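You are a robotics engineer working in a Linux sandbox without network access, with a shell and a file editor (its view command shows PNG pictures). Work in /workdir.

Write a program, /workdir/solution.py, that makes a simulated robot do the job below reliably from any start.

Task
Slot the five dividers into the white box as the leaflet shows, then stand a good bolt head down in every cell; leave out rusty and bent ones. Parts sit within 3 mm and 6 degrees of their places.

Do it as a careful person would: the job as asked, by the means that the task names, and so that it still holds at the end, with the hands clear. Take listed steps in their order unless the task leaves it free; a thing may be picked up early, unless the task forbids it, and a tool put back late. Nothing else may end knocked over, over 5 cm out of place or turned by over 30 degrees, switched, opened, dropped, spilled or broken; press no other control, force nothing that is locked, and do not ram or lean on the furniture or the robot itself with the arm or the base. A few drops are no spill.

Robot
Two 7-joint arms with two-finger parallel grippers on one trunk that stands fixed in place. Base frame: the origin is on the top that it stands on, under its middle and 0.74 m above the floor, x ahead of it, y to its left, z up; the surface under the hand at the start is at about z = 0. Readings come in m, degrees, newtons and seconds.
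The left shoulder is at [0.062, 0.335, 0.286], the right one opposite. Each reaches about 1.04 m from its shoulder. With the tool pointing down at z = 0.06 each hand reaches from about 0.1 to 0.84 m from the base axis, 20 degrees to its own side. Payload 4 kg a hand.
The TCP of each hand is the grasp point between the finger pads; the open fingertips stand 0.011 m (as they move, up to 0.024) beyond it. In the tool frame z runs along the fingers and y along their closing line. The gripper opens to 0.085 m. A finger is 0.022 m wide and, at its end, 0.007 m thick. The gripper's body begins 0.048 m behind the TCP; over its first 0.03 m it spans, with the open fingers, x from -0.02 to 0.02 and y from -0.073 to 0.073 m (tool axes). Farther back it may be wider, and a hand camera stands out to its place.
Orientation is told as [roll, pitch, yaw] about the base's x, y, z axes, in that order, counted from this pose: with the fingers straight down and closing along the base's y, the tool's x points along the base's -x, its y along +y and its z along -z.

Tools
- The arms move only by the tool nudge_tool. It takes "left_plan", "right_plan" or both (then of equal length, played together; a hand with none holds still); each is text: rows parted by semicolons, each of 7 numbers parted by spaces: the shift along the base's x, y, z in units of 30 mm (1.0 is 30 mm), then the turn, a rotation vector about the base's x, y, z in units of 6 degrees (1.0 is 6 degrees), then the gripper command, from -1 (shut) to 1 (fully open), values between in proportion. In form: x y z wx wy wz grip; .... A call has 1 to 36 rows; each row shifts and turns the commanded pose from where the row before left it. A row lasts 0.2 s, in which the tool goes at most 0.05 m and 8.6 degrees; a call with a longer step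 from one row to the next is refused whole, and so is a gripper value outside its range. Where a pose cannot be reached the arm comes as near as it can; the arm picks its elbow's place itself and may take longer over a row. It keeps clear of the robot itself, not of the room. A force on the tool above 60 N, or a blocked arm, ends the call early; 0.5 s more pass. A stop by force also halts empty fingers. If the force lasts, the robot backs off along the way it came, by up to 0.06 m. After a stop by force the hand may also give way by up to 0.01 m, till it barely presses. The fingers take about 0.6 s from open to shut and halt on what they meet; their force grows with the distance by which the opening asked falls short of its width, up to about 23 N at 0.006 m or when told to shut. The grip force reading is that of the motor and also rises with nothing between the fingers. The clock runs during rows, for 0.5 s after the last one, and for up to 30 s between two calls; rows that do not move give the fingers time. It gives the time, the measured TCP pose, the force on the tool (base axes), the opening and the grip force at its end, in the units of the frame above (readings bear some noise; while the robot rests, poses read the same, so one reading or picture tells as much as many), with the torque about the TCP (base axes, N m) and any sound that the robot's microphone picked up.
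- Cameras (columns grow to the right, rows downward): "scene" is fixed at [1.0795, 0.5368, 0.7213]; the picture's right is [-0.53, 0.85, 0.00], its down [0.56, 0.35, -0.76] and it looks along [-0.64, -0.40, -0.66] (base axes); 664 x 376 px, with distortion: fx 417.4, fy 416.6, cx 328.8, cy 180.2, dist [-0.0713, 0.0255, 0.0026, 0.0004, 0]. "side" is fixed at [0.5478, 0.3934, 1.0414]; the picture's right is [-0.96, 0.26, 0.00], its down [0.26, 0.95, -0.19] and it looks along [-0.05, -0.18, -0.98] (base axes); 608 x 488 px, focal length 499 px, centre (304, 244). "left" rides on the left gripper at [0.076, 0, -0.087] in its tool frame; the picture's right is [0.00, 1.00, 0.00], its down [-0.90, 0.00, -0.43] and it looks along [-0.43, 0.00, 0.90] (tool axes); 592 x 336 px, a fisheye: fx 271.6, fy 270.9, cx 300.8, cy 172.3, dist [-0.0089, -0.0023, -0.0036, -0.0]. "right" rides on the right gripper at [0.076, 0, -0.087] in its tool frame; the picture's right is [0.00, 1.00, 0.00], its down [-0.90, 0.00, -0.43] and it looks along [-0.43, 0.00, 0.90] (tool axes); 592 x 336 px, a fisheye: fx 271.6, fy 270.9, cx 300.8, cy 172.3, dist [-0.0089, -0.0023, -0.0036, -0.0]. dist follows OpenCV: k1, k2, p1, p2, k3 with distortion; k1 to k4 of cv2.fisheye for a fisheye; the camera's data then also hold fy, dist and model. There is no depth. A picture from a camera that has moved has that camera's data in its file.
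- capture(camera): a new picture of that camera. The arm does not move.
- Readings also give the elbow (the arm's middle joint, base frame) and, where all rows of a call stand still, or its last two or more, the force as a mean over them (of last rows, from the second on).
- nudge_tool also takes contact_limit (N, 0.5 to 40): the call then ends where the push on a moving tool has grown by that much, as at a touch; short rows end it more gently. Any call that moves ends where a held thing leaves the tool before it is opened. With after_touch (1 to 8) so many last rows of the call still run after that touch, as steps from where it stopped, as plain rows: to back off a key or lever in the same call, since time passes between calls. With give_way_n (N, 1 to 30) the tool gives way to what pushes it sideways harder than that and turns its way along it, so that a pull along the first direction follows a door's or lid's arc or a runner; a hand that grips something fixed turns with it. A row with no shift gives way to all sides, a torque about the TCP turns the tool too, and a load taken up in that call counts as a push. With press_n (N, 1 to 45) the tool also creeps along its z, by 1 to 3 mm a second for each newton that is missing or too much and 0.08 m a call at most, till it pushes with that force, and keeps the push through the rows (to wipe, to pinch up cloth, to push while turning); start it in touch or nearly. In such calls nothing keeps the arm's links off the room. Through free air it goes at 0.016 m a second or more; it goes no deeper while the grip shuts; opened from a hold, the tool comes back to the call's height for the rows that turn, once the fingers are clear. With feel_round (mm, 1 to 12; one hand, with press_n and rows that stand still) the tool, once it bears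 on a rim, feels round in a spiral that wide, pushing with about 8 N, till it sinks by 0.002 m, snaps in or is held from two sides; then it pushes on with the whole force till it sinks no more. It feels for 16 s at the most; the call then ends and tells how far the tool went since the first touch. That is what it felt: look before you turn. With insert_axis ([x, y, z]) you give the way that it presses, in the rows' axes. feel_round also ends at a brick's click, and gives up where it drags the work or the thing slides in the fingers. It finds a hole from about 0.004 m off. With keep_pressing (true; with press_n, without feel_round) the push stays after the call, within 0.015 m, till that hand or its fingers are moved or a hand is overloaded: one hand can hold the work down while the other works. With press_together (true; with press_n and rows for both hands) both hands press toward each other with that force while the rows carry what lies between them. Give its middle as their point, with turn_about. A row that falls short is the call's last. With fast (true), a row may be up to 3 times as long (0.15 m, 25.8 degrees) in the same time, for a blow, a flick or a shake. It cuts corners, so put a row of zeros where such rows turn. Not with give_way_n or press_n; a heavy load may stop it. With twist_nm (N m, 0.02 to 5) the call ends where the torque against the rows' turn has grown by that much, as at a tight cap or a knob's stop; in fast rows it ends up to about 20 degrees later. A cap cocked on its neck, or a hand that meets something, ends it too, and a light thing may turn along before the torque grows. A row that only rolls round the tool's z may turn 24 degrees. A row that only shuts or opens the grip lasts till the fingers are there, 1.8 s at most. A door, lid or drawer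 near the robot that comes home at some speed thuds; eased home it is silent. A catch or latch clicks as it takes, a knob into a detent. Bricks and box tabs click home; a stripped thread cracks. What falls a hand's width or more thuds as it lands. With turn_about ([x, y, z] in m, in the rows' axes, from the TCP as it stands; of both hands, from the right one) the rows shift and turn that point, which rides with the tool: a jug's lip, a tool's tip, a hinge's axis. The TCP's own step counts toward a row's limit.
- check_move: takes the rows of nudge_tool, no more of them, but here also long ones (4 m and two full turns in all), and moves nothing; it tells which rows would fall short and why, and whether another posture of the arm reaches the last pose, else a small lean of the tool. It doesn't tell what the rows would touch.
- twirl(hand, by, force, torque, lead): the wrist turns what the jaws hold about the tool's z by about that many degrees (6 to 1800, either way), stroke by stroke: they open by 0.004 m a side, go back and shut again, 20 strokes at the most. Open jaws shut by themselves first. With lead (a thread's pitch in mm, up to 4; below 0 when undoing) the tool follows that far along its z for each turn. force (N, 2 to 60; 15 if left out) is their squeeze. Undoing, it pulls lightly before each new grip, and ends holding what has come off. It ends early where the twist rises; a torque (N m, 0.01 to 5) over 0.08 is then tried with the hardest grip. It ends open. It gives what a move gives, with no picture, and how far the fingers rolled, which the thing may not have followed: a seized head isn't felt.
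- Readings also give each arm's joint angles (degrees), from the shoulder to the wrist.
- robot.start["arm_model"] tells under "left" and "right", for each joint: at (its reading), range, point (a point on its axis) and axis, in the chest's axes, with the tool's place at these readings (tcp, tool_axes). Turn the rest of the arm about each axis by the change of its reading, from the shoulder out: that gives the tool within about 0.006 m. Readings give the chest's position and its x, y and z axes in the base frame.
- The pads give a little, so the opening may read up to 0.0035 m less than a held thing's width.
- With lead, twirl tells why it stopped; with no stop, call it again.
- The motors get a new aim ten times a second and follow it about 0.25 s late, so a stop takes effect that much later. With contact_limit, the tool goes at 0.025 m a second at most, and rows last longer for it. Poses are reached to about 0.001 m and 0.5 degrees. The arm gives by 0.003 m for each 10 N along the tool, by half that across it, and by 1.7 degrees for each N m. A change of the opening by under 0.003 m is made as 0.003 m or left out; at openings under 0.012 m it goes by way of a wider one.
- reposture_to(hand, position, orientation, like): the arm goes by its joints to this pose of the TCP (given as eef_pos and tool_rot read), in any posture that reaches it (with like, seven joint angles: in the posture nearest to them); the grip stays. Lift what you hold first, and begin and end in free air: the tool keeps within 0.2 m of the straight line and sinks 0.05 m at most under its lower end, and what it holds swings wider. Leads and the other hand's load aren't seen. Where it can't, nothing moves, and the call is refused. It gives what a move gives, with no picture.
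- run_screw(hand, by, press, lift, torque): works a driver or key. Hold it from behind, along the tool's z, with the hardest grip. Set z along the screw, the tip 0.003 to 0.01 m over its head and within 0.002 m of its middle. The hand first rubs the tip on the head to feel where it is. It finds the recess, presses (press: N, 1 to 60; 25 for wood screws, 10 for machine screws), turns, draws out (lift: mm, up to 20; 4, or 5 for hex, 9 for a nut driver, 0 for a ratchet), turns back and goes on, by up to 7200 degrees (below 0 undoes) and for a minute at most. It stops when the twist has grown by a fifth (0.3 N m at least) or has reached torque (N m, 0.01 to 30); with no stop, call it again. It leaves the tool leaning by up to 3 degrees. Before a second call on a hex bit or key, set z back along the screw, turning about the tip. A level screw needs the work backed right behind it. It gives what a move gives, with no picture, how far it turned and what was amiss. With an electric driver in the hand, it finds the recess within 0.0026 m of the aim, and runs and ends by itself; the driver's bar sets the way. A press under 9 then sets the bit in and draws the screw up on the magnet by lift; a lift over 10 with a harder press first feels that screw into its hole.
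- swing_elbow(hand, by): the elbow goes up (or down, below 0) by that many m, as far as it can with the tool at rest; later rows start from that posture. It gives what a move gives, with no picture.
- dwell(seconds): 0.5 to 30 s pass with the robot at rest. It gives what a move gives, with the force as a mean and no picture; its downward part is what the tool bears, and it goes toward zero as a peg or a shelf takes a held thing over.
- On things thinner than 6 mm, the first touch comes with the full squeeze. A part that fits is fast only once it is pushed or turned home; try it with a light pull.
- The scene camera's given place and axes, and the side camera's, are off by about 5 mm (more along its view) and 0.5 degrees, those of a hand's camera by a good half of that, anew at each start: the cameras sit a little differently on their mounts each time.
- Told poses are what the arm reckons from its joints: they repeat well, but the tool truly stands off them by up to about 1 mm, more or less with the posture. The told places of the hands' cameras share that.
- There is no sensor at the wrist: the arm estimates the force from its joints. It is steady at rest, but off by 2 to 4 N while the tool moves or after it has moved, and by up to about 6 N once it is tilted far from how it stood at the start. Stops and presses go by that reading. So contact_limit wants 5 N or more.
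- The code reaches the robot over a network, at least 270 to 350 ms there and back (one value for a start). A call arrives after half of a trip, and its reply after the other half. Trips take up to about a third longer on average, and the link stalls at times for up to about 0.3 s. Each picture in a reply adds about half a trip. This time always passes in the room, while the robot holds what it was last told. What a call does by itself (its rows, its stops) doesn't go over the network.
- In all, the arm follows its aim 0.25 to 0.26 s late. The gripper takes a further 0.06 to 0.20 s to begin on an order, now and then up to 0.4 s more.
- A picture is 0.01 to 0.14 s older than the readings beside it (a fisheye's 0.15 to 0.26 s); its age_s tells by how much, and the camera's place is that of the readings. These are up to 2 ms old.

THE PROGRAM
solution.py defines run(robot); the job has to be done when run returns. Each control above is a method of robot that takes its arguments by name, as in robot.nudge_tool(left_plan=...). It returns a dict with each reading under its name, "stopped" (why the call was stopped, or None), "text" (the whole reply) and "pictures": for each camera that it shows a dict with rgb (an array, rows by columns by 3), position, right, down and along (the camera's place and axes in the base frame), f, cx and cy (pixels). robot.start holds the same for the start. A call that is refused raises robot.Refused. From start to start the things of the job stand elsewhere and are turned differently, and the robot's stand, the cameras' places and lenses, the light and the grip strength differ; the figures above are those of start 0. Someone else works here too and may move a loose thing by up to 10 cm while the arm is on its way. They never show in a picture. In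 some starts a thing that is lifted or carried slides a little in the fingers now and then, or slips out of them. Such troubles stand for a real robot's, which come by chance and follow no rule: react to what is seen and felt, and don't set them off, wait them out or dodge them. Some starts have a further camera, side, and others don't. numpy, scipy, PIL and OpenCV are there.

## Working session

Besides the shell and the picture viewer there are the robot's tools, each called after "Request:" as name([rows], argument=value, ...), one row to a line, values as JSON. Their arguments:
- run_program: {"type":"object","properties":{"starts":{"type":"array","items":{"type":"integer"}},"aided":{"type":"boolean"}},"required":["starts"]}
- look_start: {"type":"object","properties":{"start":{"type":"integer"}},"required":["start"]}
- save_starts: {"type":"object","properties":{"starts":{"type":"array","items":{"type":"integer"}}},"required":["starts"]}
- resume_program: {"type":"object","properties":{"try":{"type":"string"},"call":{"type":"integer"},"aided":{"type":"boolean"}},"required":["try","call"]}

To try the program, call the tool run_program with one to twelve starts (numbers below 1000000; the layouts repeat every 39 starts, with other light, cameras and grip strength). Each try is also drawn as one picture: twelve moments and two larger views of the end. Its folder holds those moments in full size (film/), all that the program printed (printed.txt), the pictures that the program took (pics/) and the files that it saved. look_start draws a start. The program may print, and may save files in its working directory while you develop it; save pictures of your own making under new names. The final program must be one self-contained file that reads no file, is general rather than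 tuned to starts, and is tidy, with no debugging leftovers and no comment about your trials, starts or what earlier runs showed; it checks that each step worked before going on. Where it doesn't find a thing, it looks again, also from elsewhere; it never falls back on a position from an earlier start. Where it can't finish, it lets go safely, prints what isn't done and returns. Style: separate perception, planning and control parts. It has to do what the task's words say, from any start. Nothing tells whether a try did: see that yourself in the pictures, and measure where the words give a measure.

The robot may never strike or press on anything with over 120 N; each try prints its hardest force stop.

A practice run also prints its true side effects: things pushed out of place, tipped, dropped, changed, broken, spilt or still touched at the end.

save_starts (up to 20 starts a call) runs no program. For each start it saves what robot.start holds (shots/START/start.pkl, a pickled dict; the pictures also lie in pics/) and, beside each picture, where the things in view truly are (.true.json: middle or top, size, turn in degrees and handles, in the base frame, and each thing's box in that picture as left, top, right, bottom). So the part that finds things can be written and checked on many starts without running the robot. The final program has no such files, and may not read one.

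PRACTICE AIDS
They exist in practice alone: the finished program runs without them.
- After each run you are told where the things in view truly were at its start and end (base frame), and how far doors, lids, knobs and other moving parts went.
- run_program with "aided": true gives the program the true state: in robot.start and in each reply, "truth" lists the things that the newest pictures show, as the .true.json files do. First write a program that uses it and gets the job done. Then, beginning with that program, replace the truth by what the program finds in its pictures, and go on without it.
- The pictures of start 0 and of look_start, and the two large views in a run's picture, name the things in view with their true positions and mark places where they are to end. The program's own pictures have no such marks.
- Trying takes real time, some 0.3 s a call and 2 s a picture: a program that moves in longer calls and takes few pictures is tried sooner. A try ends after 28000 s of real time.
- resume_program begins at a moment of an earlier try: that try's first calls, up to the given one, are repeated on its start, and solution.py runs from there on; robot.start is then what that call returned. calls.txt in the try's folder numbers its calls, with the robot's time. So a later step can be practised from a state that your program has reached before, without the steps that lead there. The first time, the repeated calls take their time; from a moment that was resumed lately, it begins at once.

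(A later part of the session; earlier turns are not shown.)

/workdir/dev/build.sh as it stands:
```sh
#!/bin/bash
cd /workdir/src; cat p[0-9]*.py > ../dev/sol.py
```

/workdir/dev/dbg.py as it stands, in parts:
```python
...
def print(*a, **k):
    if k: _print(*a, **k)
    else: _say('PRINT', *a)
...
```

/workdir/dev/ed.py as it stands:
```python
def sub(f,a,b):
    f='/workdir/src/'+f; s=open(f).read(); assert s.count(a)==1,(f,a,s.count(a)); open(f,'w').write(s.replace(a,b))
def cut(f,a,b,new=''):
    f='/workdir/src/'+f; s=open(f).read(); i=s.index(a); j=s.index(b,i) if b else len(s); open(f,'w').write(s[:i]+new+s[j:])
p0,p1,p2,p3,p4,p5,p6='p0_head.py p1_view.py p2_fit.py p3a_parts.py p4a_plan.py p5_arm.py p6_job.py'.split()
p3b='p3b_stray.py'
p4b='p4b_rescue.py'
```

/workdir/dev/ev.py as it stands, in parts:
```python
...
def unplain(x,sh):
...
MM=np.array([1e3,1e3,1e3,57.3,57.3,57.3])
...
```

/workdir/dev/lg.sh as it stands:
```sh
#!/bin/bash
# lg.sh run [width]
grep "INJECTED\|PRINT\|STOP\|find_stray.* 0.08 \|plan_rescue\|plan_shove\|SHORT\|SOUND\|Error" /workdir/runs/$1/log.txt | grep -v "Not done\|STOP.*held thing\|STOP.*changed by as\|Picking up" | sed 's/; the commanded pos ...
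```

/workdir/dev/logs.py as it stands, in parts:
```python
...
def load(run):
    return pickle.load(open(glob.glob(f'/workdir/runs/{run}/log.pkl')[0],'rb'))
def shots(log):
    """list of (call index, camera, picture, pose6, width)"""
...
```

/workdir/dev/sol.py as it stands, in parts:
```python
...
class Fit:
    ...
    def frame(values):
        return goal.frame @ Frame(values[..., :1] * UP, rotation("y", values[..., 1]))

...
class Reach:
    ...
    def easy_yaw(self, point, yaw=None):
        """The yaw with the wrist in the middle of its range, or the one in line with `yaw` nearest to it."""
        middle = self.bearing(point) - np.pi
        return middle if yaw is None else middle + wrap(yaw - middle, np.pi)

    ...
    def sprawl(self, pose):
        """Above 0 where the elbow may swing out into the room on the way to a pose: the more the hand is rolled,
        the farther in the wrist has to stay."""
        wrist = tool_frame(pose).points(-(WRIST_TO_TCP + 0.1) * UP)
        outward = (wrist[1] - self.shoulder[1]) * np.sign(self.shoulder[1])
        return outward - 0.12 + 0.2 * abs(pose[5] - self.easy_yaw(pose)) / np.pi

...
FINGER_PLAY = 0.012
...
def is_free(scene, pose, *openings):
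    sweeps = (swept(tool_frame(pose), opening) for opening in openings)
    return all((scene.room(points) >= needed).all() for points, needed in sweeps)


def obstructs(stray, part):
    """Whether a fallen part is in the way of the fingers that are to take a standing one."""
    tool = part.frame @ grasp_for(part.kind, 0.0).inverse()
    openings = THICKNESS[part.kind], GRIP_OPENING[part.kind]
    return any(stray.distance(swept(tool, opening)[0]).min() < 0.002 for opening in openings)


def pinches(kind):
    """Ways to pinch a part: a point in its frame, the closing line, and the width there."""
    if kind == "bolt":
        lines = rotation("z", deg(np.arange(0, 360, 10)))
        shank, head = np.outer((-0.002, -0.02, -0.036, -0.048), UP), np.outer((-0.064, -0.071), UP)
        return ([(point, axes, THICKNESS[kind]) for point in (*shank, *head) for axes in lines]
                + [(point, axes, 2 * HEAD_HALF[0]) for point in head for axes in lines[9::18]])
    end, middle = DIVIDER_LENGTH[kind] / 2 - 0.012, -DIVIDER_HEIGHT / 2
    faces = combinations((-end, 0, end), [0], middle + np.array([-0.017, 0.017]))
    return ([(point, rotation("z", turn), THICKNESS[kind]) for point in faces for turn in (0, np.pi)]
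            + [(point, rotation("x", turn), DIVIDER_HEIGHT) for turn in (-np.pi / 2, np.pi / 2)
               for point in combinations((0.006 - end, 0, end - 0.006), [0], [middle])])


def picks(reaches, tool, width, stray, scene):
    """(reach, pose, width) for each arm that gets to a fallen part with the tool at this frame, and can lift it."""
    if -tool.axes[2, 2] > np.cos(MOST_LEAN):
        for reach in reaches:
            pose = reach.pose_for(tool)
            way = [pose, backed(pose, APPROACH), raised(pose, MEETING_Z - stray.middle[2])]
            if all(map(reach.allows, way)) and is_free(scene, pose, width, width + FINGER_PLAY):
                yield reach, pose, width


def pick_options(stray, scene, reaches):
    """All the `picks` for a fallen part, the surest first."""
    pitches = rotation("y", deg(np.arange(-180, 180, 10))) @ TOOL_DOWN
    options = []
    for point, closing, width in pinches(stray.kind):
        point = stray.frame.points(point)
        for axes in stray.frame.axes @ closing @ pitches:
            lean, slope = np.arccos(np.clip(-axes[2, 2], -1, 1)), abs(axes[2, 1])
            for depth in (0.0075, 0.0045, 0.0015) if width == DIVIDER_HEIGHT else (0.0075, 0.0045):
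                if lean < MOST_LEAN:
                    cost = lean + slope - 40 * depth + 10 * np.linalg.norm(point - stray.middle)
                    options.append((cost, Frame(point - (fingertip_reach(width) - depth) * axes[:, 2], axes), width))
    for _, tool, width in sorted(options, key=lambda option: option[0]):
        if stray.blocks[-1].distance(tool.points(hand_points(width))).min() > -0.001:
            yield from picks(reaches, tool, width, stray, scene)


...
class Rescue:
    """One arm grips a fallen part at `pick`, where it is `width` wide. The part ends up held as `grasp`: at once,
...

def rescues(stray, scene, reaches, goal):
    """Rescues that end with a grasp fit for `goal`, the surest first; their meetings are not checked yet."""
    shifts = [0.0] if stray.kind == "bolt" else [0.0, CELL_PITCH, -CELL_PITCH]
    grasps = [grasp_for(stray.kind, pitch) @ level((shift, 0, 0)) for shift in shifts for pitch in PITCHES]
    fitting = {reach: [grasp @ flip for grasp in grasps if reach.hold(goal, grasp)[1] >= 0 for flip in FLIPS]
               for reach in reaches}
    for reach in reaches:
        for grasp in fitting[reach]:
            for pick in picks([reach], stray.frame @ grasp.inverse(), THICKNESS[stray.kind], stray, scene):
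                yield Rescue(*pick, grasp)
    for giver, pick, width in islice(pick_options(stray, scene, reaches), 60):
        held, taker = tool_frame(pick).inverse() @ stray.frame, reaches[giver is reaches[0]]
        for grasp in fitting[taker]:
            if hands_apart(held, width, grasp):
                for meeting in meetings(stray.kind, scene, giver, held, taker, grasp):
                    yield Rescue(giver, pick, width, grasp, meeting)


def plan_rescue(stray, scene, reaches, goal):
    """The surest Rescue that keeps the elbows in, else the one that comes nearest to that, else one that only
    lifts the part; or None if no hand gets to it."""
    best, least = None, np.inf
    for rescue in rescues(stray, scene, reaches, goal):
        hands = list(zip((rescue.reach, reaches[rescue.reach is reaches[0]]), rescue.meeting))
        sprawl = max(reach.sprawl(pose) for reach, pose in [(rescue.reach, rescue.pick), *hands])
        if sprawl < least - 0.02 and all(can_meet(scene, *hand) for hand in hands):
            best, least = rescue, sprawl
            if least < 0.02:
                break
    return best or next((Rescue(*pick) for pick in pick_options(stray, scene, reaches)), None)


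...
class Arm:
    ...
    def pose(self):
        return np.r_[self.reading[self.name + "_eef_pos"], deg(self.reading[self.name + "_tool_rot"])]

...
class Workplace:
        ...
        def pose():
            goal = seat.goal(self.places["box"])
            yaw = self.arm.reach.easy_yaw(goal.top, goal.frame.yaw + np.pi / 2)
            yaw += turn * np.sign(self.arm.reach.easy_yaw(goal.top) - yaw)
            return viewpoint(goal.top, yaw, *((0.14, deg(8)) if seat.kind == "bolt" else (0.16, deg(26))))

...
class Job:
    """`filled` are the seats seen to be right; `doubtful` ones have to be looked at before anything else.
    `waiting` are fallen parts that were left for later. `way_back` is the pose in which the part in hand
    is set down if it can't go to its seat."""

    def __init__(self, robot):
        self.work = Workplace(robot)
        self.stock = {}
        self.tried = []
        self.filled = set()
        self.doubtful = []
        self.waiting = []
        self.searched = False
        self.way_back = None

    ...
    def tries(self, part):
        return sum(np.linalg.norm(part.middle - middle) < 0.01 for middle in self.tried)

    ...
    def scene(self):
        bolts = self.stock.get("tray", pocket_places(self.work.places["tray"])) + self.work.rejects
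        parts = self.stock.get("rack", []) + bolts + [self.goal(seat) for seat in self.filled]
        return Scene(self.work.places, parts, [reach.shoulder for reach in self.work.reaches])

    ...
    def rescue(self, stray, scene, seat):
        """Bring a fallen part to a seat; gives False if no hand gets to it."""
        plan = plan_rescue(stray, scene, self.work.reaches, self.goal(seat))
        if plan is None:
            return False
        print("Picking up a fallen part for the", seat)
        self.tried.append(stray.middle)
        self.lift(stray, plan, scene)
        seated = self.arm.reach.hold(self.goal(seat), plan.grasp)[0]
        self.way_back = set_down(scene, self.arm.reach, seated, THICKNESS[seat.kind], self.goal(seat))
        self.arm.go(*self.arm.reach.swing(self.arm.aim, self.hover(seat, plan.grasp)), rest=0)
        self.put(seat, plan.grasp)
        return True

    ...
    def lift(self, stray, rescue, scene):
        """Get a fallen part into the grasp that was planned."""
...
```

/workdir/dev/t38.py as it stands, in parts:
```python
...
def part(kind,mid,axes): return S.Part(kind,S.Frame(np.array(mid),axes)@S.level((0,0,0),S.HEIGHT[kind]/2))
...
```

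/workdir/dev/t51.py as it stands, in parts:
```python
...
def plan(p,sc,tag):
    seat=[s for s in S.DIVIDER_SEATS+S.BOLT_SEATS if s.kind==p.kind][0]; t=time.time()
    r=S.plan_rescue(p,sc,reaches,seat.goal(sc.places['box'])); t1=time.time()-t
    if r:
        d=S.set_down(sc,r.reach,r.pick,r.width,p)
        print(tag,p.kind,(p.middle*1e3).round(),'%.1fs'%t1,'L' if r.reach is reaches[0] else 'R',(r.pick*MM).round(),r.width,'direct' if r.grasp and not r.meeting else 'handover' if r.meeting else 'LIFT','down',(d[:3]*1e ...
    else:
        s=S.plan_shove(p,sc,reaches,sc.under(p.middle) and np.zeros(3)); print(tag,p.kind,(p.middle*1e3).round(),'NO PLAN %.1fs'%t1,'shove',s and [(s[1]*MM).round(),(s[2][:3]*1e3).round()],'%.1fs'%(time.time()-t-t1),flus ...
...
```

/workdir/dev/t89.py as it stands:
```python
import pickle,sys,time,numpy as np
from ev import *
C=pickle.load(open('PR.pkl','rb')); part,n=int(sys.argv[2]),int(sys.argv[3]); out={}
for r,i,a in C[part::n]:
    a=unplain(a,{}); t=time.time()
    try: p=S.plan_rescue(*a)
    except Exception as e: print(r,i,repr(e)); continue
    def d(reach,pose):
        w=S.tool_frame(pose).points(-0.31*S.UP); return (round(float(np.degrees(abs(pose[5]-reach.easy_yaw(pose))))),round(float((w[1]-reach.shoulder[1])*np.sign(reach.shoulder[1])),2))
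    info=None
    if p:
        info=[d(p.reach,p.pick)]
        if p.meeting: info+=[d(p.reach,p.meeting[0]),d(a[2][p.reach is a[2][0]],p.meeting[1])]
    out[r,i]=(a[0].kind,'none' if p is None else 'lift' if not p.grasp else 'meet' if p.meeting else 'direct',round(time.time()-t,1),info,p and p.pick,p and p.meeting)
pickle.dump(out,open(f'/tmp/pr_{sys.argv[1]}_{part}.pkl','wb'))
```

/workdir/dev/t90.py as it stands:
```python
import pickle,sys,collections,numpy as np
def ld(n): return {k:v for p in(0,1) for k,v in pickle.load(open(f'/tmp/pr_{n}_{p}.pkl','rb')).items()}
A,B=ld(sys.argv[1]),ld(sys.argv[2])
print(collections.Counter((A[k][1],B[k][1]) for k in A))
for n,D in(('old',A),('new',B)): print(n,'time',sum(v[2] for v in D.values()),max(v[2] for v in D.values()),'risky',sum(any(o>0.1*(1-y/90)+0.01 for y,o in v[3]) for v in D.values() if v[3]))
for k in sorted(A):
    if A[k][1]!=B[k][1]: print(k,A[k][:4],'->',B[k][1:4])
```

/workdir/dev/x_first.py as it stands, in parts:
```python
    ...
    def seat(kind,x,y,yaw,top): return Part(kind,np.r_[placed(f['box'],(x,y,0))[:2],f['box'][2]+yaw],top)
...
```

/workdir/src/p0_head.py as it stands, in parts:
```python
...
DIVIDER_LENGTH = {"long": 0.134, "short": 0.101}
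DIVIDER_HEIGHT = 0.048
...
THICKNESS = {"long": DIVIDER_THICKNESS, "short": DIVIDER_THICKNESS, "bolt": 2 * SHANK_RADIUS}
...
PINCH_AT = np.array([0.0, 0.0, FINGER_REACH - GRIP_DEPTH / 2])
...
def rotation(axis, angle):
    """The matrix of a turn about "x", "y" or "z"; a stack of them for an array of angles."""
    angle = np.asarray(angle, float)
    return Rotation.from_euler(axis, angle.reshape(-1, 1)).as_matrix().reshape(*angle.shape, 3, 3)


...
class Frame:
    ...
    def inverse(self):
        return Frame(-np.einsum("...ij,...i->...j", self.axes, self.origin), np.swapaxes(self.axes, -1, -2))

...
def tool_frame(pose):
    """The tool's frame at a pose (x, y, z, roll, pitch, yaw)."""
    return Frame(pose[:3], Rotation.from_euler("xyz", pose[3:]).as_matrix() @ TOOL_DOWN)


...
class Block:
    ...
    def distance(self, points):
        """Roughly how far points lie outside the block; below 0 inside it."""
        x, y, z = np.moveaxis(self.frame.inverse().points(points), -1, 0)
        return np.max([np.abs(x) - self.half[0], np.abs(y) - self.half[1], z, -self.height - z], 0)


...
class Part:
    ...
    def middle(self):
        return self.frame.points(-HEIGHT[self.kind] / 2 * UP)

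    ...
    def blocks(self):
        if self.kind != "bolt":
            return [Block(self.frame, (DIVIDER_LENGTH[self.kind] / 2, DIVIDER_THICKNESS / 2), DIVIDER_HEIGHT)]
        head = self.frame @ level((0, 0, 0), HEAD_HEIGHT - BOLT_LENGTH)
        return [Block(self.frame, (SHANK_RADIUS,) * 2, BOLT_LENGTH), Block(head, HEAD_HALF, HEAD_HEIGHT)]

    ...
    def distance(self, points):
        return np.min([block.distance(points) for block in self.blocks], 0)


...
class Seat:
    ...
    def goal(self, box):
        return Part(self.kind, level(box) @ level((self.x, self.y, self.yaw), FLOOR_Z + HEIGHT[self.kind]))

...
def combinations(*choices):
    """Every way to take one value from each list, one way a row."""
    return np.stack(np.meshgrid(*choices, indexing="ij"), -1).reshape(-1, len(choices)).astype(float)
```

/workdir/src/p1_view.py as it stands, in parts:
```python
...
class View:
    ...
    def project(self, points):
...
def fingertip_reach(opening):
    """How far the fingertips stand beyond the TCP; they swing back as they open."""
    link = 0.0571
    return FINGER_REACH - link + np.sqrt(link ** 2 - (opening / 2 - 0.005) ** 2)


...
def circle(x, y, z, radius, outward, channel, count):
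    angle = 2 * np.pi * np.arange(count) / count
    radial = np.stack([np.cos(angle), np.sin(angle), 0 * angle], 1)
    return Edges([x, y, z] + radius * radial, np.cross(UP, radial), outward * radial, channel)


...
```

```bash
cd /workdir/dev; python - <<'E'
from ed import *
sub(p4,"return outward - 0.12 + 0.2 * abs(pose[5] - self.easy_yaw(pose)) / np.pi","return outward - 0.12 + 0.35 * ((pose[5] - self.easy_yaw(pose)) / np.pi) ** 2")
E
./build.sh; (OMP_NUM_THREADS=1 python t89.py new4 0 2 & OMP_NUM_THREADS=1 python t89.py new4 1 2; wait); python t90.py old new4; python - <<'E'
import pickle,numpy as np
np.set_printoptions(precision=2,suppress=True)
def ld(n): return {k:v for p in(0,1) for k,v in pickle.load(open(f'/tmp/pr_{n}_{p}.pkl','rb')).items()}
A,B=ld('old'),ld('new4')
for k in sorted(B):
    v=B[k]
    if v[3] and v[1]!='lift' and (any(o>0.1*(1-y/90)-0.01 for y,o in v[3]) or k[0][4:] in('start100','start103','start108')): print(k,v[:4],v[5] and np.round(v[5][0][:2],2))
print('pick changed',sum(A[k][4] is not None and np.abs(A[k][4]-B[k][4])[:3].max()>0.003 for k in A))
E
```

```text
Counter({('meet', 'meet'): 78, ('none', 'none'): 40, ('lift', 'lift'): 24, ('direct', 'direct'): 20})
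old time 211.1 6.1 risky 66
new time 453.5 21.6 risky 6
('015_start3', 250) ('bolt', 'meet', 3.7, [(103, 0.07), (124, 0.1), (91, -0.22)]) [0.67 0.19]
('015_start38', 476) ('bolt', 'meet', 5.9, [(161, -0.65), (75, -0.28), (25, 0.08)]) [0.48 0.16]
('015_start38', 1382) ('bolt', 'meet', 0.2, [(53, -0.18), (33, 0.06), (38, -0.29)]) [0.46 0.19]
('016_start0', 489) ('bolt', 'meet', 0.1, [(141, -0.13), (45, 0.05), (179, -0.28)]) [0.47 0.18]
('016_start0', 722) ('bolt', 'meet', 5.4, [(73, -0.46), (169, -0.24), (41, 0.12)]) [0.47 0.15]
('016_start0', 889) ('bolt', 'meet', 7.1, [(83, -0.6), (92, -0.28), (45, 0.06)]) [0.49 0.14]
('016_start32', 233) ('bolt', 'meet', 0.1, [(22, -0.19), (38, 0.05), (2, -0.27)]) [0.47 0.18]
('016_start34', 195) ('bolt', 'meet', 0.2, [(123, -0.16), (45, 0.05), (28, -0.28)]) [0.47 0.18]
('016_start38', 583) ('bolt', 'meet', 5.4, [(89, -0.58), (100, -0.29), (44, 0.06)]) [0.49 0.15]
('019_start51', 376) ('bolt', 'meet', 1.3, [(18, -0.26), (50, 0.05), (162, -0.28)]) [0.47 0.19]
('023_start52', 192) ('short', 'meet', 1.0, [(9, 0.09), (43, 0.05), (142, -0.27)]) [0.43 0.19]
('024_start112', 614) ('bolt', 'meet', 21.6, [(146, -0.21), (29, 0.06), (24, -0.26)]) [0.47 0.18]
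('024_start113', 196) ('bolt', 'meet', 0.1, [(13, -0.13), (51, 0.04), (164, -0.28)]) [0.47 0.18]
('024_start151', 547) ('bolt', 'meet', 9.0, [(95, -0.47), (40, -0.25), (24, 0.11)]) [0.48 0.16]
('025_start100', 108) ('long', 'meet', 0.3, [(55, -0.36), (132, -0.24), (1, 0.06)]) [ 0.47 -0.13]
('025_start101', 882) ('long', 'meet', 1.5, [(36, -0.54), (53, -0.31), (105, -0.02)]) [0.65 0.11]
('025_start103', 95) ('long', 'direct', 0.0, [(124, -0.17)]) ()
('025_start103', 232) ('short', 'meet', 0.3, [(81, -0.15), (87, -0.28), (8, 0.06)]) [0.52 0.14]
('025_start108', 94) ('long', 'direct', 0.0, [(39, -0.43)]) ()
('025_start108', 284) ('long', 'direct', 0.1, [(143, -0.39)]) ()
('025_start108', 376) ('short', 'meet', 0.4, [(61, -0.39), (45, 0.03), (45, -0.22)]) [ 0.52 -0.14]
('025_start108', 1234) ('short', 'meet', 0.4, [(50, -0.24), (41, 0.03), (135, -0.22)]) [ 0.52 -0.15]
('025_start108', 1318) ('short', 'meet', 0.2, [(152, -0.5), (12, -0.09), (120, -0.13)]) [0.52 0.05]
('025_start108', 1422) ('short', 'meet', 0.4, [(48, -0.22), (41, 0.03), (135, -0.22)]) [ 0.52 -0.15]
('025_start108', 1603) ('short', 'meet', 0.2, [(157, -0.47), (63, -0.24), (21, 0.05)]) [ 0.52 -0.12]
('025_start108', 1688) ('short', 'meet', 0.3, [(91, -0.13), (38, 0.04), (44, -0.23)]) [ 0.54 -0.16]
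('025_start109', 485) ('short', 'meet', 0.1, [(8, -0.08), (22, 0.07), (108, -0.28)]) [0.63 0.2 ]
pick changed 10
```

```bash
cd /workdir; for s in 101 107 109; do echo "== $s"; dev/lg.sh 025_start$s 130 | grep -v "SHORT\|merit 0\.[01]" | head -48; done
```

```text
== 101
[24] INJECTED [ 697.9 160.5 154.1 2.4 2.4 -175.31]
[24] Trouble: injected drop
[80] find_stray long 0.08 merit 0.32 [723. 169. 33.] tilt 22 
[80] plan_rescue right [ 656.89 173.15 61.22 27.39 36.4 -156.5 ] 0.003 grasp [[646, 119, 216, -0, 25, -90.0], [646, 186, 201, 0, -
[94] Trouble: the fingers did not close on the part
[148] find_stray long 0.08 merit 0.29 [723. 163. 35.] tilt 16 
[148] plan_rescue right [ 658. 171.77 63.28 20.25 38.17 -168.05] 0.003 grasp [[646, 118, 216, 0, 25, -90.0], [646, 185, 201, -0, -
[154] Trouble: the fingers did not close on the part
[210] find_stray long 0.08 merit 0.29 [723. 161. 35.] tilt 14 
[210] plan_rescue right [657.29 169.46 63.49 -17.87 -38.7 10.1 ] 0.003 grasp [[624, 126, 220, -0, -20, -295.0], [650, 183, 201, 0,
[218] Trouble: the fingers did not close on the part
[274] find_stray long 0.08 merit 0.27 [723. 160. 35.] tilt 9 
[274] plan_rescue right [ 657.22 166.98 63.76 11.88 39.64 -174.51] 0.003 grasp [[646, 117, 216, 0, 25, -90.0], [646, 184, 201, -0,
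[281] Trouble: the fingers did not close on the part
[336] find_stray long 0.08 merit 0.31 [723. 158. 37.] tilt 8 
[336] plan_rescue right [ 657.78 164.91 65.88 10.94 39.68 -175.65] 0.003 grasp [[646, 116, 216, 0, 25, -90.0], [646, 183, 201, 0, 
[344] Trouble: the fingers did not close on the part
[400] find_stray long 0.08 merit 0.29 [723. 157. 36.] tilt 11 
[466] find_stray long 0.08 merit 0.26 [723. 157. 36.] tilt 12 
[493] Trouble: no part is left for the long at (+0, -16) mm
[550] find_stray long 0.08 merit 0.31 [722. 158. 35.] tilt 12 
[550] plan_rescue right [ 656.87 165.67 63.98 14.92 38.83 -172.43] 0.003 grasp [[646, 115, 216, 0, 25, -90.0], [646, 182, 201, -0,
[558] Trouble: the fingers did not close on the part
[612] find_stray long 0.08 merit 0.32 [722. 155. 35.] tilt 10 
[612] plan_rescue right [ 657.07 163.43 64.34 12.66 39.38 -174.65] 0.003 grasp [[646, 114, 216, 0, 25, -90.0], [646, 181, 201, -0,
[621] Trouble: the fingers did not close on the part
[677] find_stray long 0.08 merit 0.32 [722. 154. 35.] tilt 10 
[677] plan_rescue right [ 656.45 162.87 64.31 12.63 39.49 -175.11] 0.003 grasp [[646, 113, 216, 0, 25, -90.0], [646, 180, 201, 0, 
[685] Trouble: the fingers did not close on the part
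[740] find_stray long 0.08 merit 0.34 [721. 153. 35.] tilt 10 
[740] plan_rescue right [ 656.14 161.4 63.96 12.84 39.44 -175. ] 0.003 grasp [[646, 113, 216, -0, 25, -90.0], [646, 180, 201, -0, 
[746] Trouble: the fingers did not close on the part
[801] find_stray long 0.08 merit 0.29 [721. 150. 36.] tilt 10 
[826] Trouble: no part is left for the long at (+0, -16) mm
[882] find_stray long 0.08 merit 0.3 [721. 150. 35.] tilt 9 
[882] plan_rescue right [ 655.8 159.22 63.88 11.91 39.67 -176.3 ] 0.003 grasp [[646, 111, 216, 0, 25, -90.0], [646, 178, 201, -0, 
[890] Trouble: the fingers did not close on the part
[946] find_stray long 0.08 merit 0.29 [722. 149. 36.] tilt 12 
[946] plan_rescue right [ 656.85 158.76 65.3 15.16 38.92 -173.99] 0.003 grasp [[646, 110, 216, 0, 25, -90.0], [646, 177, 201, -0, 
[952] Trouble: the fingers did not close on the part
[1006] find_stray long 0.08 merit 0.29 [721. 147. 36.] tilt 10 
[1006] plan_rescue right [ 656.12 156.46 64.96 12.84 39.55 -175.81] 0.003 grasp [[647, 109, 216, 0, 25, -90.0], [647, 176, 201, -0
[1015] Trouble: the fingers did not close on the part
[1070] find_stray long 0.08 merit 0.31 [720. 144. 36.] tilt 8 
[1070] plan_rescue right [ 655.24 154.07 64.79 10.78 40.03 -178.06] 0.003 grasp [[647, 107, 216, 0, 25, -90.0], [647, 174, 201, -0
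[1079] Trouble: the fingers did not close on the part
[1134] find_stray long 0.08 merit 0.27 [720. 144. 36.] tilt 11 
[1151] Trouble: no part is left for the long at (+0, -16) mm
== 107
[41] INJECTED [625.6 128.8 153.6 -0.6 6.8 179.01]
[41] Trouble: injected drop
[97] find_stray long 0.08 merit 0.31 [664. 121. 41.] tilt 5 
[97] plan_rescue left [ 667.29 120.85 74. -0.32 -5.08 -181.03] 0.003 grasp None
[139] INJECTED [637.4 179.1 153.5 -0.9 -3.5 133.51]
[139] Trouble: injected drop
[195] find_stray short 0.08 merit 0.25 [628. 188. 7.] tilt 76 
[238] INJECTED [701.4 179. 154.2 -1.5 4.7 169.71]
[238] Trouble: injected drop
[294] find_stray short 0.08 merit 0.56 [731. 149. 26.] tilt 91 
[303] find_stray short 0.08 merit 0.3 [629. 188. 9.] tilt 71 
[303] plan_rescue left [ 698.54 149. 45.91 0.73 0.81 -360.68] 0.048 grasp [[625, 184, 186, -45, 4, -356.0], [691, 151, 191, -45, 0
[391] find_stray short 0.08 merit 0.3 [628. 187. 7.] tilt 78 
[391] plan_rescue None
[391] plan_shove [[628, 118, 25, 0, 0, -184.0], [632, 185, 25, 0, 0, -184.0]]
[394] Trouble: no hand got to a fallen part, so it was pushed along
[465] find_stray short 0.08 merit 0.22 [331. 321. 47.] tilt 160 
[473] Trouble: no part is left for the short at (-33, +0) mm
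[557] Trouble: no part is left for the short at (-33, +0) mm
[615] find_stray short 0.08 merit 0.22 [639. 245. 2.] tilt 90 
[640] Trouble: no part is left for the short at (-33, +0) mm
[697] find_stray short 0.08 merit 0.26 [639. 246. 5.] tilt 95 
[697] plan_rescue None
[697] plan_shove [[632, 178, 25, 0, 0, -182.0], [633, 213, 25, 0, 0, -182.0]]
[700] Trouble: no hand got to a fallen part, so it was pushed along
[754] find_stray short 0.08 merit 0.28 [640. 266. 2.] tilt 90 
[754] plan_rescue left [ 640.93 298.55 20.75 0. 0. -272.38] 0.048 grasp [[624, 186, 184, 45, 0, -180.0], [690, 149, 193, -45, 0, -
== 109
[55] INJECTED [763.3 234.3 152.2 1. 6.5 164.31]
[55] Trouble: injected drop
[107] find_stray short 0.08 merit 0.35 [755. 211. 38.] tilt 53 
[107] plan_rescue None
[117] INJECTED [664.8 154.4 154. -1. 6.3 133.81]
[117] Trouble: injected drop
[173] find_stray short 0.08 merit 0.65 [660. 150. 20.] tilt 90 
[181] find_stray short 0.08 merit 0.35 [756. 211. 39.] tilt 52 
[199] plan_rescue left [ 656.41 151.33 39.32 -0.03 10.92 -203.03] 0.048 grasp [[736, 174, 184, 42, -17, -162.0], [714, 128, 202, -
[242] Trouble: the fingers did not close on the part
[294] find_stray short 0.08 merit 0.37 [756. 210. 39.] tilt 50 
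[294] plan_rescue None
[345] find_stray short 0.08 merit 0.3 [755. 207. 33.] tilt 70 
[369] plan_rescue None
[369] plan_shove [[813, 192, 58, 0, 20, -195.0], [780, 201, 58, 0, 20, -195.0]]
[372] Trouble: no hand got to a fallen part, so it was pushed along
[425] find_stray short 0.08 merit 0.4 [724. 218. 38.] tilt 53 
[425] plan_rescue left [ 683.58 201.73 58.12 -53.51 2.65 -198.97] 0.003 grasp None
[432] Trouble: the fingers did not close on the part
[485] find_stray short 0.08 merit 0.32 [731. 234. 26.] tilt 90 
[485] plan_rescue left [ 696.75 243.69 42.09 0.21 9.92 -196.11] 0.048 grasp [[633, 199, 179, 45, 11, -215.0], [639, 147, 193, 46, 
[492] Trouble: the fingers did not close on the part
[544] find_stray short 0.08 merit 0.42 [732. 234. 26.] tilt 90 
[544] plan_rescue left [ 697.5 243.64 45.07 -0.2 10.36 -195.46] 0.048 grasp [[635, 202, 181, 45, 11, -215.0], [639, 148, 193, 46, 
[550] Trouble: the fingers did not close on the part
[603] find_stray short 0.08 merit 0.35 [734. 235. 26.] tilt 89 
[603] plan_rescue left [ 696.56 244.61 41.59 0.89 20. -193.25] 0.048 grasp [[622, 189, 187, 46, 3, -183.0], [651, 145, 193, 44, 14
[608] Trouble: the fingers did not close on the part
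[660] find_stray short 0.08 merit 0.35 [734. 236. 27.] tilt 91 
[660] plan_rescue left [ 696.14 244.16 44.6 -0.87 20.02 -192.34] 0.048 grasp [[622, 190, 191, 45, -0, -180.0], [653, 145, 193, -43
[666] Trouble: the fingers did not close on the part
[718] find_stray short 0.08 merit 0.27 [737. 238. 26.] tilt 90 
[786] find_stray short 0.08 merit 0.58 [738. 242. 26.] tilt 91 
[786] plan_rescue left [ 706.79 249.22 39.56 -0.56 -0.64 -193.13] 0.048 grasp [[621, 180, 179, 45, -0, -180.0], [687, 147, 193, -4
[791] Trouble: the fingers met something on their way to the part
[843] find_stray short 0.08 merit 0.53 [738. 242. 26.] tilt 89 
[869] Trouble: no part is left for the short at (-33, +0) mm
[925] find_stray short 0.08 merit 0.6 [738. 242. 26.] tilt 91 
[925] plan_rescue left [ 706.26 249.14 39.02 -0.84 0.51 -193.16] 0.048 grasp [[621, 180, 179, 45, 0, -180.0], [687, 147, 193, -45,
```

```bash
cd /workdir; cat > dev/t91.py <<'E'
import pickle,sys,numpy as np
run=sys.argv[1]
L=pickle.load(open(f'/workdir/runs/{run}/log.pkl','rb'))
for a in sys.argv[2:]:
  lo,hi=map(int,a.split('-'))
  for c in range(lo,hi+1):
    n,k,o=L[c]
    if n!='nudge_tool': continue
    h='left' if 'left_plan' in k else 'right'
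    print(c,h,np.round(np.array(o[h+'_eef_pos'])*1e3,1),o[h+'_tool_rot'],'w',o[h+'_grip_width'],'F',o[h+'_wrist_force'],'cl' if 'contact_limit' in k else '',str(o.get('stopped'))[:50])
E
python dev/t91.py 025_start101 89-94 151-154 213-218; python dev/t91.py 025_start109 488-492 546-550 605-608 788-791
```

```text
89 right [537.6 158.3 176.5] [0.4, -0.3, -22.8] w 0.0851 F [0.2, 0.4, -0.5]  None
91 right [639.8 178.3  79.2] [27.5, 36.4, -156.7] w 0.0148 F [0.1, 2.0, 0.1]  None
92 right [657.2 173.5  61.9] [27.4, 36.5, -156.7] w 0.0148 F [0.8, 4.5, 2.1] cl None
93 right [657.  173.4  61.7] [27.2, 36.5, -156.9] w 0.0072 F [-1.2, 3.3, 2.2]  None
94 right [656.8 172.8  60.8] [27.2, 36.5, -156.9] w 0.0148 F [0.0, 1.5, 0.5]  None
151 right [642.2 177.1  81.8] [20.3, 38.1, -168.2] w 0.0148 F [-0.2, 0.8, 0.2]  None
152 right [658.1 171.6  62.6] [20.3, 38.1, -168.2] w 0.0148 F [-0.8, 2.1, 1.5] cl None
153 right [657.8 172.2  63. ] [20.0, 38.1, -168.2] w 0.0068 F [-1.6, 4.2, 2.7]  None
154 right [657.7 171.7  63.1] [20.0, 38.1, -168.6] w 0.0148 F [0.3, 1.6, 1.9]  None
213 right [459.6  97.9 380.8] [0.3, -0.2, -133.1] w 0.0148 F [-0.9, -0.6, 0.7]  None
214 right [625.5 178.9 148.4] [-17.5, -39.0, 9.9] w 0.0148 F [1.4, 1.5, 0.0]  None
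215 right [640.8 174.3  82.5] [-17.5, -38.8, 9.8] w 0.0148 F [0.7, 1.4, 0.1]  None
216 right [656.9 169.7  63.6] [-17.5, -38.8, 9.8] w 0.0148 F [0.5, 2.3, 0.4] cl None
217 right [656.3 170.6  63.9] [-17.2, -38.8, 9.9] w 0.0065 F [0.5, 3.9, 0.6]  None
218 right [656.6 170.2  63.8] [-17.3, -38.8, 9.4] w 0.0151 F [0.0, 1.5, 0.6]  None
488 left [692.9 245.6  67.4] [0.3, 10.0, 163.6] w 0.06 F [-1.6, 0.1, -0.1]  None
489 left [691.9 244.7  66.1] [0.3, 9.9, 163.6] w 0.06 F [-0.8, 1.5, -0.4]  None
490 left [696.4 243.5  41.7] [0.3, 9.9, 163.6] w 0.06 F [0.6, 0.6, -0.3] cl None
491 left [696.6 242.7  42.4] [0.1, 9.9, 163.6] w 0.0508 F [-0.2, -2.8, 2.0]  None
492 left [696.5 243.5  41.9] [0.1, 9.9, 164.1] w 0.0607 F [-0.9, -0.2, -0.6]  None
546 left [693.8 243.   70.2] [-0.3, 10.3, 164.5] w 0.0605 F [0.2, -0.2, -1.1]  None
547 left [693.2 244.3  69.8] [-0.3, 10.3, 164.5] w 0.0605 F [0.2, 0.4, -1.2]  None
548 left [697.7 243.4  44.5] [-0.3, 10.3, 164.5] w 0.0605 F [0.3, -0.9, 0.6] cl None
549 left [697.5 243.3  45.3] [-0.3, 10.4, 164.4] w 0.0508 F [1.0, -0.3, 0.6]  None
550 left [697.3 243.5  44.8] [-0.3, 10.3, 164.4] w 0.0605 F [0.5, -0.3, -0.9]  None
605 left [687.9 246.8  64.6] [0.6, 20.0, 166.5] w 0.0605 F [-0.3, -0.1, -0.5]  None
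606 left [696.4 244.   41.6] [0.6, 20.0, 166.5] w 0.0605 F [0.1, -0.5, -0.2] cl None
607 left [696.1 243.8  42. ] [0.7, 20.0, 166.4] w 0.0513 F [0.4, 0.3, -0.6]  None
608 left [696.  244.   41.3] [0.7, 20.0, 166.9] w 0.06 F [0.2, 0.3, -0.7]  None
788 left [707.3 249.7  65. ] [-0.4, -0.7, 166.7] w 0.06 F [-0.4, 1.3, -1.2]  None
789 left [707.3 249.7  64.9] [-0.4, -0.8, 166.7] w 0.06 F [-0.4, 1.4, -1.3]  None
790 left [706.8 248.1  65. ] [-0.7, -0.4, 167.2] w 0.06 F [0.9, 1.1, -1.2]  None
791 left [707.6 248.6  43.6] [-0.4, -0.1, 167.1] w 0.0605 F [-2.3, 0.3, 4.5] cl None
```

```bash
cd /workdir; cat > dev/t92.py <<'E'
import pickle,sys,numpy as np,cv2
sys.path.insert(0,'/workdir/dev')
from ev import *
rows=[]
for a in sys.argv[1:]:
    run,call=a.split('/'); call=int(call); L=load(run)
    sh={s[0]:s for s in shots(L)}
    for n,i,args,o in pickle.load(open(f'/workdir/runs/{run}/ev.pkl','rb')):
        if n=='find_stray' and i==call and args[4]<0.1:
            views=unplain(args[0],sh); p=unplain(o[0],sh); row=[]
            for v in views:
                c=v.project(p.middle[None])[0]; M=np.array([[2.5,0,165-2.5*c[0]],[0,2.5,140-2.5*c[1]]])
                im=cv2.warpAffine(np.clip(v.rgb,0,255).astype(np.uint8),M,(330,280),flags=cv2.INTER_CUBIC)
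                for q in v.project(p.blocks[0].corners): cv2.circle(im,tuple(np.round(M@np.r_[q,1]).astype(int)),2,(0,255,0),-1)
                row.append(im)
            rows.append(np.hstack(row))
    del L
cv2.imwrite('/workdir/view/a.png',np.vstack(rows)[...,::-1])
E
cd dev; python t92.py 025_start101/148 025_start109/544 025_start109/925
```

```text
(no output)
```

View /workdir/view/a.png

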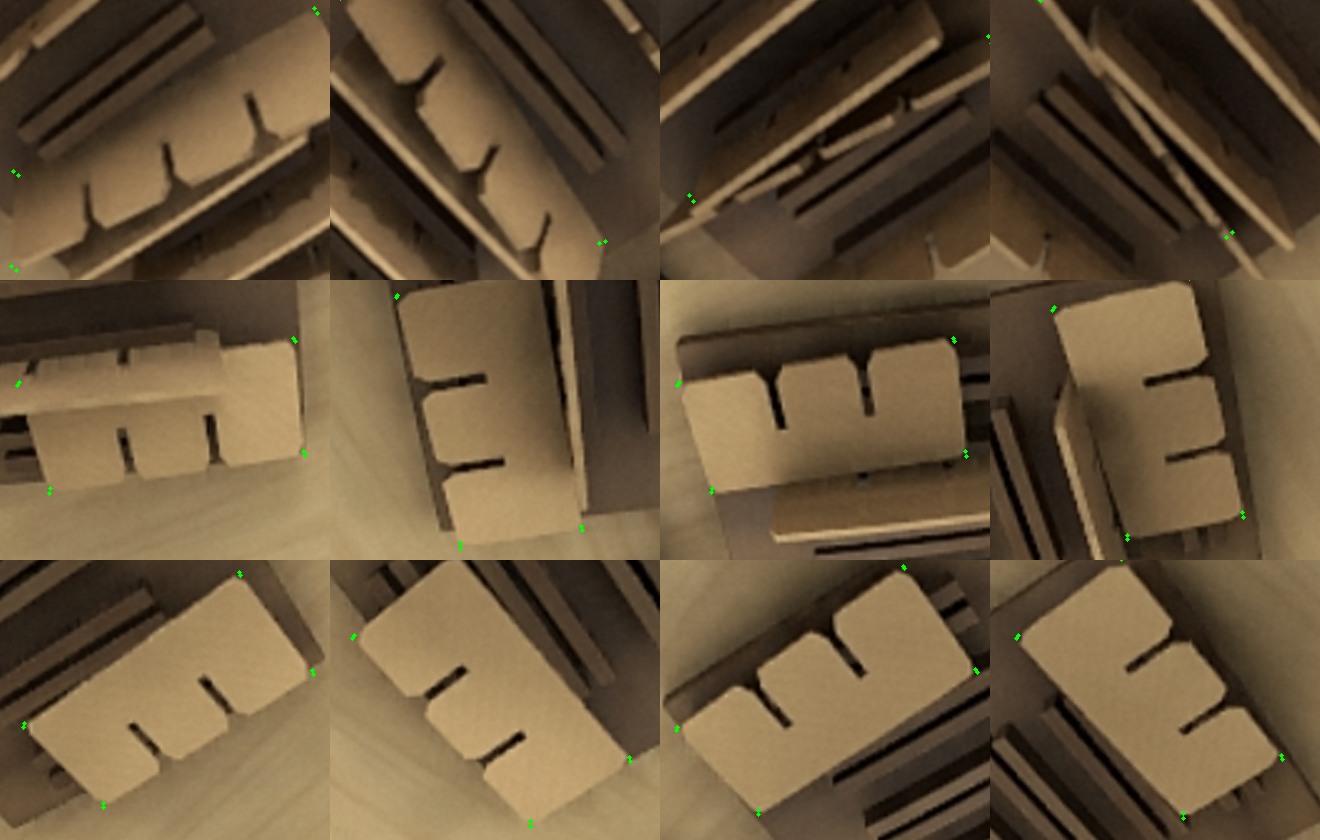

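```bash
cd /workdir/dev; grep -n "def hand_bodies" -A22 ../src/p1_view.py; grep -n "def fingertip_reach" -A6 ../src/p1_view.py; python - <<'E'
from ed import *
sub(p4b,'''def obstructs(stray, part):''','''def grips_nothing_else(scene, tool, opening):
    """Whether the space between the pads is free of all the parts in the scene."""
    across = np.linspace(-0.5, 0.5, 2 + int(opening / 0.002)) * opening
    points = tool.points(combinations((-0.011, 0, 0.011), across, fingertip_reach(opening) - np.array([0.002, 0.02])))
    return all(part.distance(points).min() > 0 for part in scene.parts)


def obstructs(stray, part):''')
sub(p4b,'''    end, middle = DIVIDER_LENGTH[kind] / 2 - 0.012, -DIVIDER_HEIGHT / 2
    faces = combinations((-end, 0, end), [0], middle + np.array([-0.017, 0.017]))
    return ([(point, rotation("z", turn), THICKNESS[kind]) for point in faces for turn in (0, np.pi)]
            + [(point, rotation("x", turn), DIVIDER_HEIGHT) for turn in (-np.pi / 2, np.pi / 2)
               for point in combinations((0.006 - end, 0, end - 0.006), [0], [middle])])
''','''    ends, middle = DIVIDER_LENGTH[kind] / 2 - np.array([0.004, 0.012]), -DIVIDER_HEIGHT / 2
    faces = combinations((*-ends, 0, *ends), [0], middle + np.array([-0.017, 0.017]))
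    edges = combinations((*0.005 - ends, 0, *ends - 0.005), [0], [middle])
    return ([(point, rotation("z", turn), THICKNESS[kind]) for point in faces for turn in (0, np.pi)]
            + [(point, rotation("x", turn), DIVIDER_HEIGHT) for point in edges for turn in (-np.pi / 2, np.pi / 2)])
''')
sub(p4b,'''            if all(map(reach.allows, way)) and is_free(scene, pose, width, width + FINGER_PLAY):
''','''            if (all(map(reach.allows, way)) and is_free(scene, pose, width, width + FINGER_PLAY)
                    and grips_nothing_else(scene, tool, width + FINGER_PLAY)):
''')
sub(p4b,'''def pick_options(stray, scene, reaches):
    """All the `picks` for a fallen part, the surest first."""
''','''def repeats(point, earlier):
    """How many of the earlier points are about the same as this one."""
    return sum(np.linalg.norm(point - other) < 0.01 for other in earlier)


def pick_options(stray, scene, reaches, missed=()):
    """All the `picks` for a fallen part, the surest first; last come those at points where it was `missed`."""
''')
sub(p4b,'''        point = stray.frame.points(point)
        for axes''','''        point = stray.frame.points(point)
        awkwardness = 10 * np.linalg.norm(point - stray.middle) + 2 * repeats(point, missed)
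        for axes''')
sub(p4b,"cost = lean + slope - 40 * depth + 10 * np.linalg.norm(point - stray.middle)","cost = awkwardness + lean + slope - 40 * depth")
sub(p4b,"def rescues(stray, scene, reaches, goal):","def rescues(stray, scene, reaches, goal, missed):")
sub(p4b,'''            for pick in picks([reach], stray.frame @ grasp.inverse(), THICKNESS[stray.kind], stray, scene):
                yield Rescue(*pick, grasp)
    for giver, pick, width in islice(pick_options(stray, scene, reaches), 60):''','''            tool = stray.frame @ grasp.inverse()
            if repeats(tool.points(PINCH_AT), missed) < 2:
                for pick in picks([reach], tool, THICKNESS[stray.kind], stray, scene):
                    yield Rescue(*pick, grasp)
    for giver, pick, width in islice(pick_options(stray, scene, reaches, missed), 60):''')
sub(p4b,"def plan_rescue(stray, scene, reaches, goal):","def plan_rescue(stray, scene, reaches, goal, missed):")
sub(p4b,"in rescues(stray, scene, reaches, goal):\n        hands","in rescues(stray, scene, reaches, goal, missed):\n        hands")
sub(p4b,"for pick in pick_options(stray, scene, reaches)), None)","for pick in pick_options(stray, scene, reaches, missed)), None)")
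sub(p6,"return sum(np.linalg.norm(part.middle - middle) < 0.01 for middle in self.tried)","return repeats(part.middle, self.tried)")
sub(p6,"        self.tried = []\n","        self.tried = []\n        self.missed = []\n")
sub(p6,"plan_rescue(stray, scene, self.work.reaches, self.goal(seat))","plan_rescue(stray, scene, self.work.reaches, self.goal(seat), self.missed)")
sub(p6,'''        self.lift(stray, plan, scene)
''','''        self.missed.append(tool_frame(plan.pick).points(PINCH_AT))
        self.lift(stray, plan, scene)
        self.missed.pop()
''')
sub(p6,'''    `waiting` are fallen parts that were left for later. `way_back` is the pose in which the part in hand
    is set down if it can't go to its seat."""''','''    `waiting` are fallen parts that were left for later, `missed` the points where gripping such a part failed.
    `way_back` is the pose in which the part in hand is set down if it can't go to its seat."""''')
E
./build.sh; sed -i 's/p=S.plan_rescue(\*a)/p=S.plan_rescue(*a[:4],[])/' t89.py; (OMP_NUM_THREADS=1 python t89.py new5 0 2 & OMP_NUM_THREADS=1 python t89.py new5 1 2; wait); python t90.py new4 new5; python - <<'E'
import pickle,numpy as np
np.set_printoptions(precision=1,suppress=True)
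def ld(n): return {k:v for p in(0,1) for k,v in pickle.load(open(f'/tmp/pr_{n}_{p}.pkl','rb')).items()}
A,B=ld('new4'),ld('new5'); MM=np.array([1e3]*3+[57.3]*3)
for k in sorted(B):
    if A[k][4] is not None and B[k][4] is not None and np.abs(A[k][4]-B[k][4])[:3].max()>0.003: print(k,B[k][:2],A[k][4]*MM,B[k][4]*MM)
E
```

```text
102:def hand_bodies(opening):
103-    """Convex pieces that cover the fingers and the palm, in the tool frame."""
104-    tip, gap = fingertip_reach(opening), opening / 2
105-    bodies = [combinations((-0.02, 0.022), (-0.04, 0.04), (-0.07, -0.056))]
106-    for side in (-1, 1):
107-        end = combinations((-0.011, 0.011), (side * gap, side * (gap + 0.008)), (tip,))
108-        root = combinations((-0.011, 0.011), (side * gap, side * (gap + 0.016)), (tip - 0.038, tip - 0.02))
109-        knuckle = combinations((-0.019, 0.019), (side * (gap + 0.002), side * (gap + 0.033)), (tip - 0.038,))
110-        palm = combinations((-0.019, 0.019), (side * 0.004, side * 0.075), (-0.07,))
111-        bodies += [np.vstack([end, root]), np.vstack([knuckle, palm])]
112-    return bodies
113-
114-
115-# ======================================================================================
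116-# Perception: finding outlines
117-# ======================================================================================
118-
119-@dataclass
120-class Edges:
121-    """Points on a thing's edges: along which way each edge runs, and to which side it is brighter."""
122-    points: np.ndarray
123-    along: np.ndarray
124-    bright: np.ndarray
96:def fingertip_reach(opening):
97-    """How far the fingertips stand beyond the TCP; they swing back as they open."""
98-    link = 0.0571
99-    return FINGER_REACH - link + np.sqrt(link ** 2 - (opening / 2 - 0.005) ** 2)
100-
101-
102-def hand_bodies(opening):
Counter({('meet', 'meet'): 77, ('none', 'none'): 40, ('lift', 'lift'): 24, ('direct', 'direct'): 20, ('meet', 'lift'): 1})
old time 453.5 21.6 risky 6
new time 500.9 21.5 risky 6
('025_start101', 80) ('long', 'meet', 0.8, [(17, -0.57), (26, -0.34), (79, -0.03)]) -> ('lift', 1.8, [(21, -0.04)])
('018_start42', 145) ('short', 'meet') [ 668.3  194.1   53.2   37.1    8.2 -165.5] [ 668.9  190.6   48.5   37.1    8.2 -165.5]
('025_start101', 80) ('long', 'lift') [ 656.9  173.2   61.2   27.4   36.4 -156.5] [ 659.3  174.8   64.8   21.7   -0.3 -173.7]
('025_start101', 210) ('long', 'meet') [657.3 169.5  63.5 -17.9 -38.7  10.1] [649.3 169.6  63.5 -17.9 -38.7  10.1]
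('025_start107', 303) ('short', 'meet') [ 698.5  149.    45.9   -0.7   -0.8 -180.7] [ 689.5  149.2   40.    -0.7   -0.8 -180.7]
('025_start109', 485) ('short', 'meet') [ 696.7  243.7   42.1    0.2    9.9 -196.1] [ 688.6  246.    39.1    0.2    9.9 -196.1]
```

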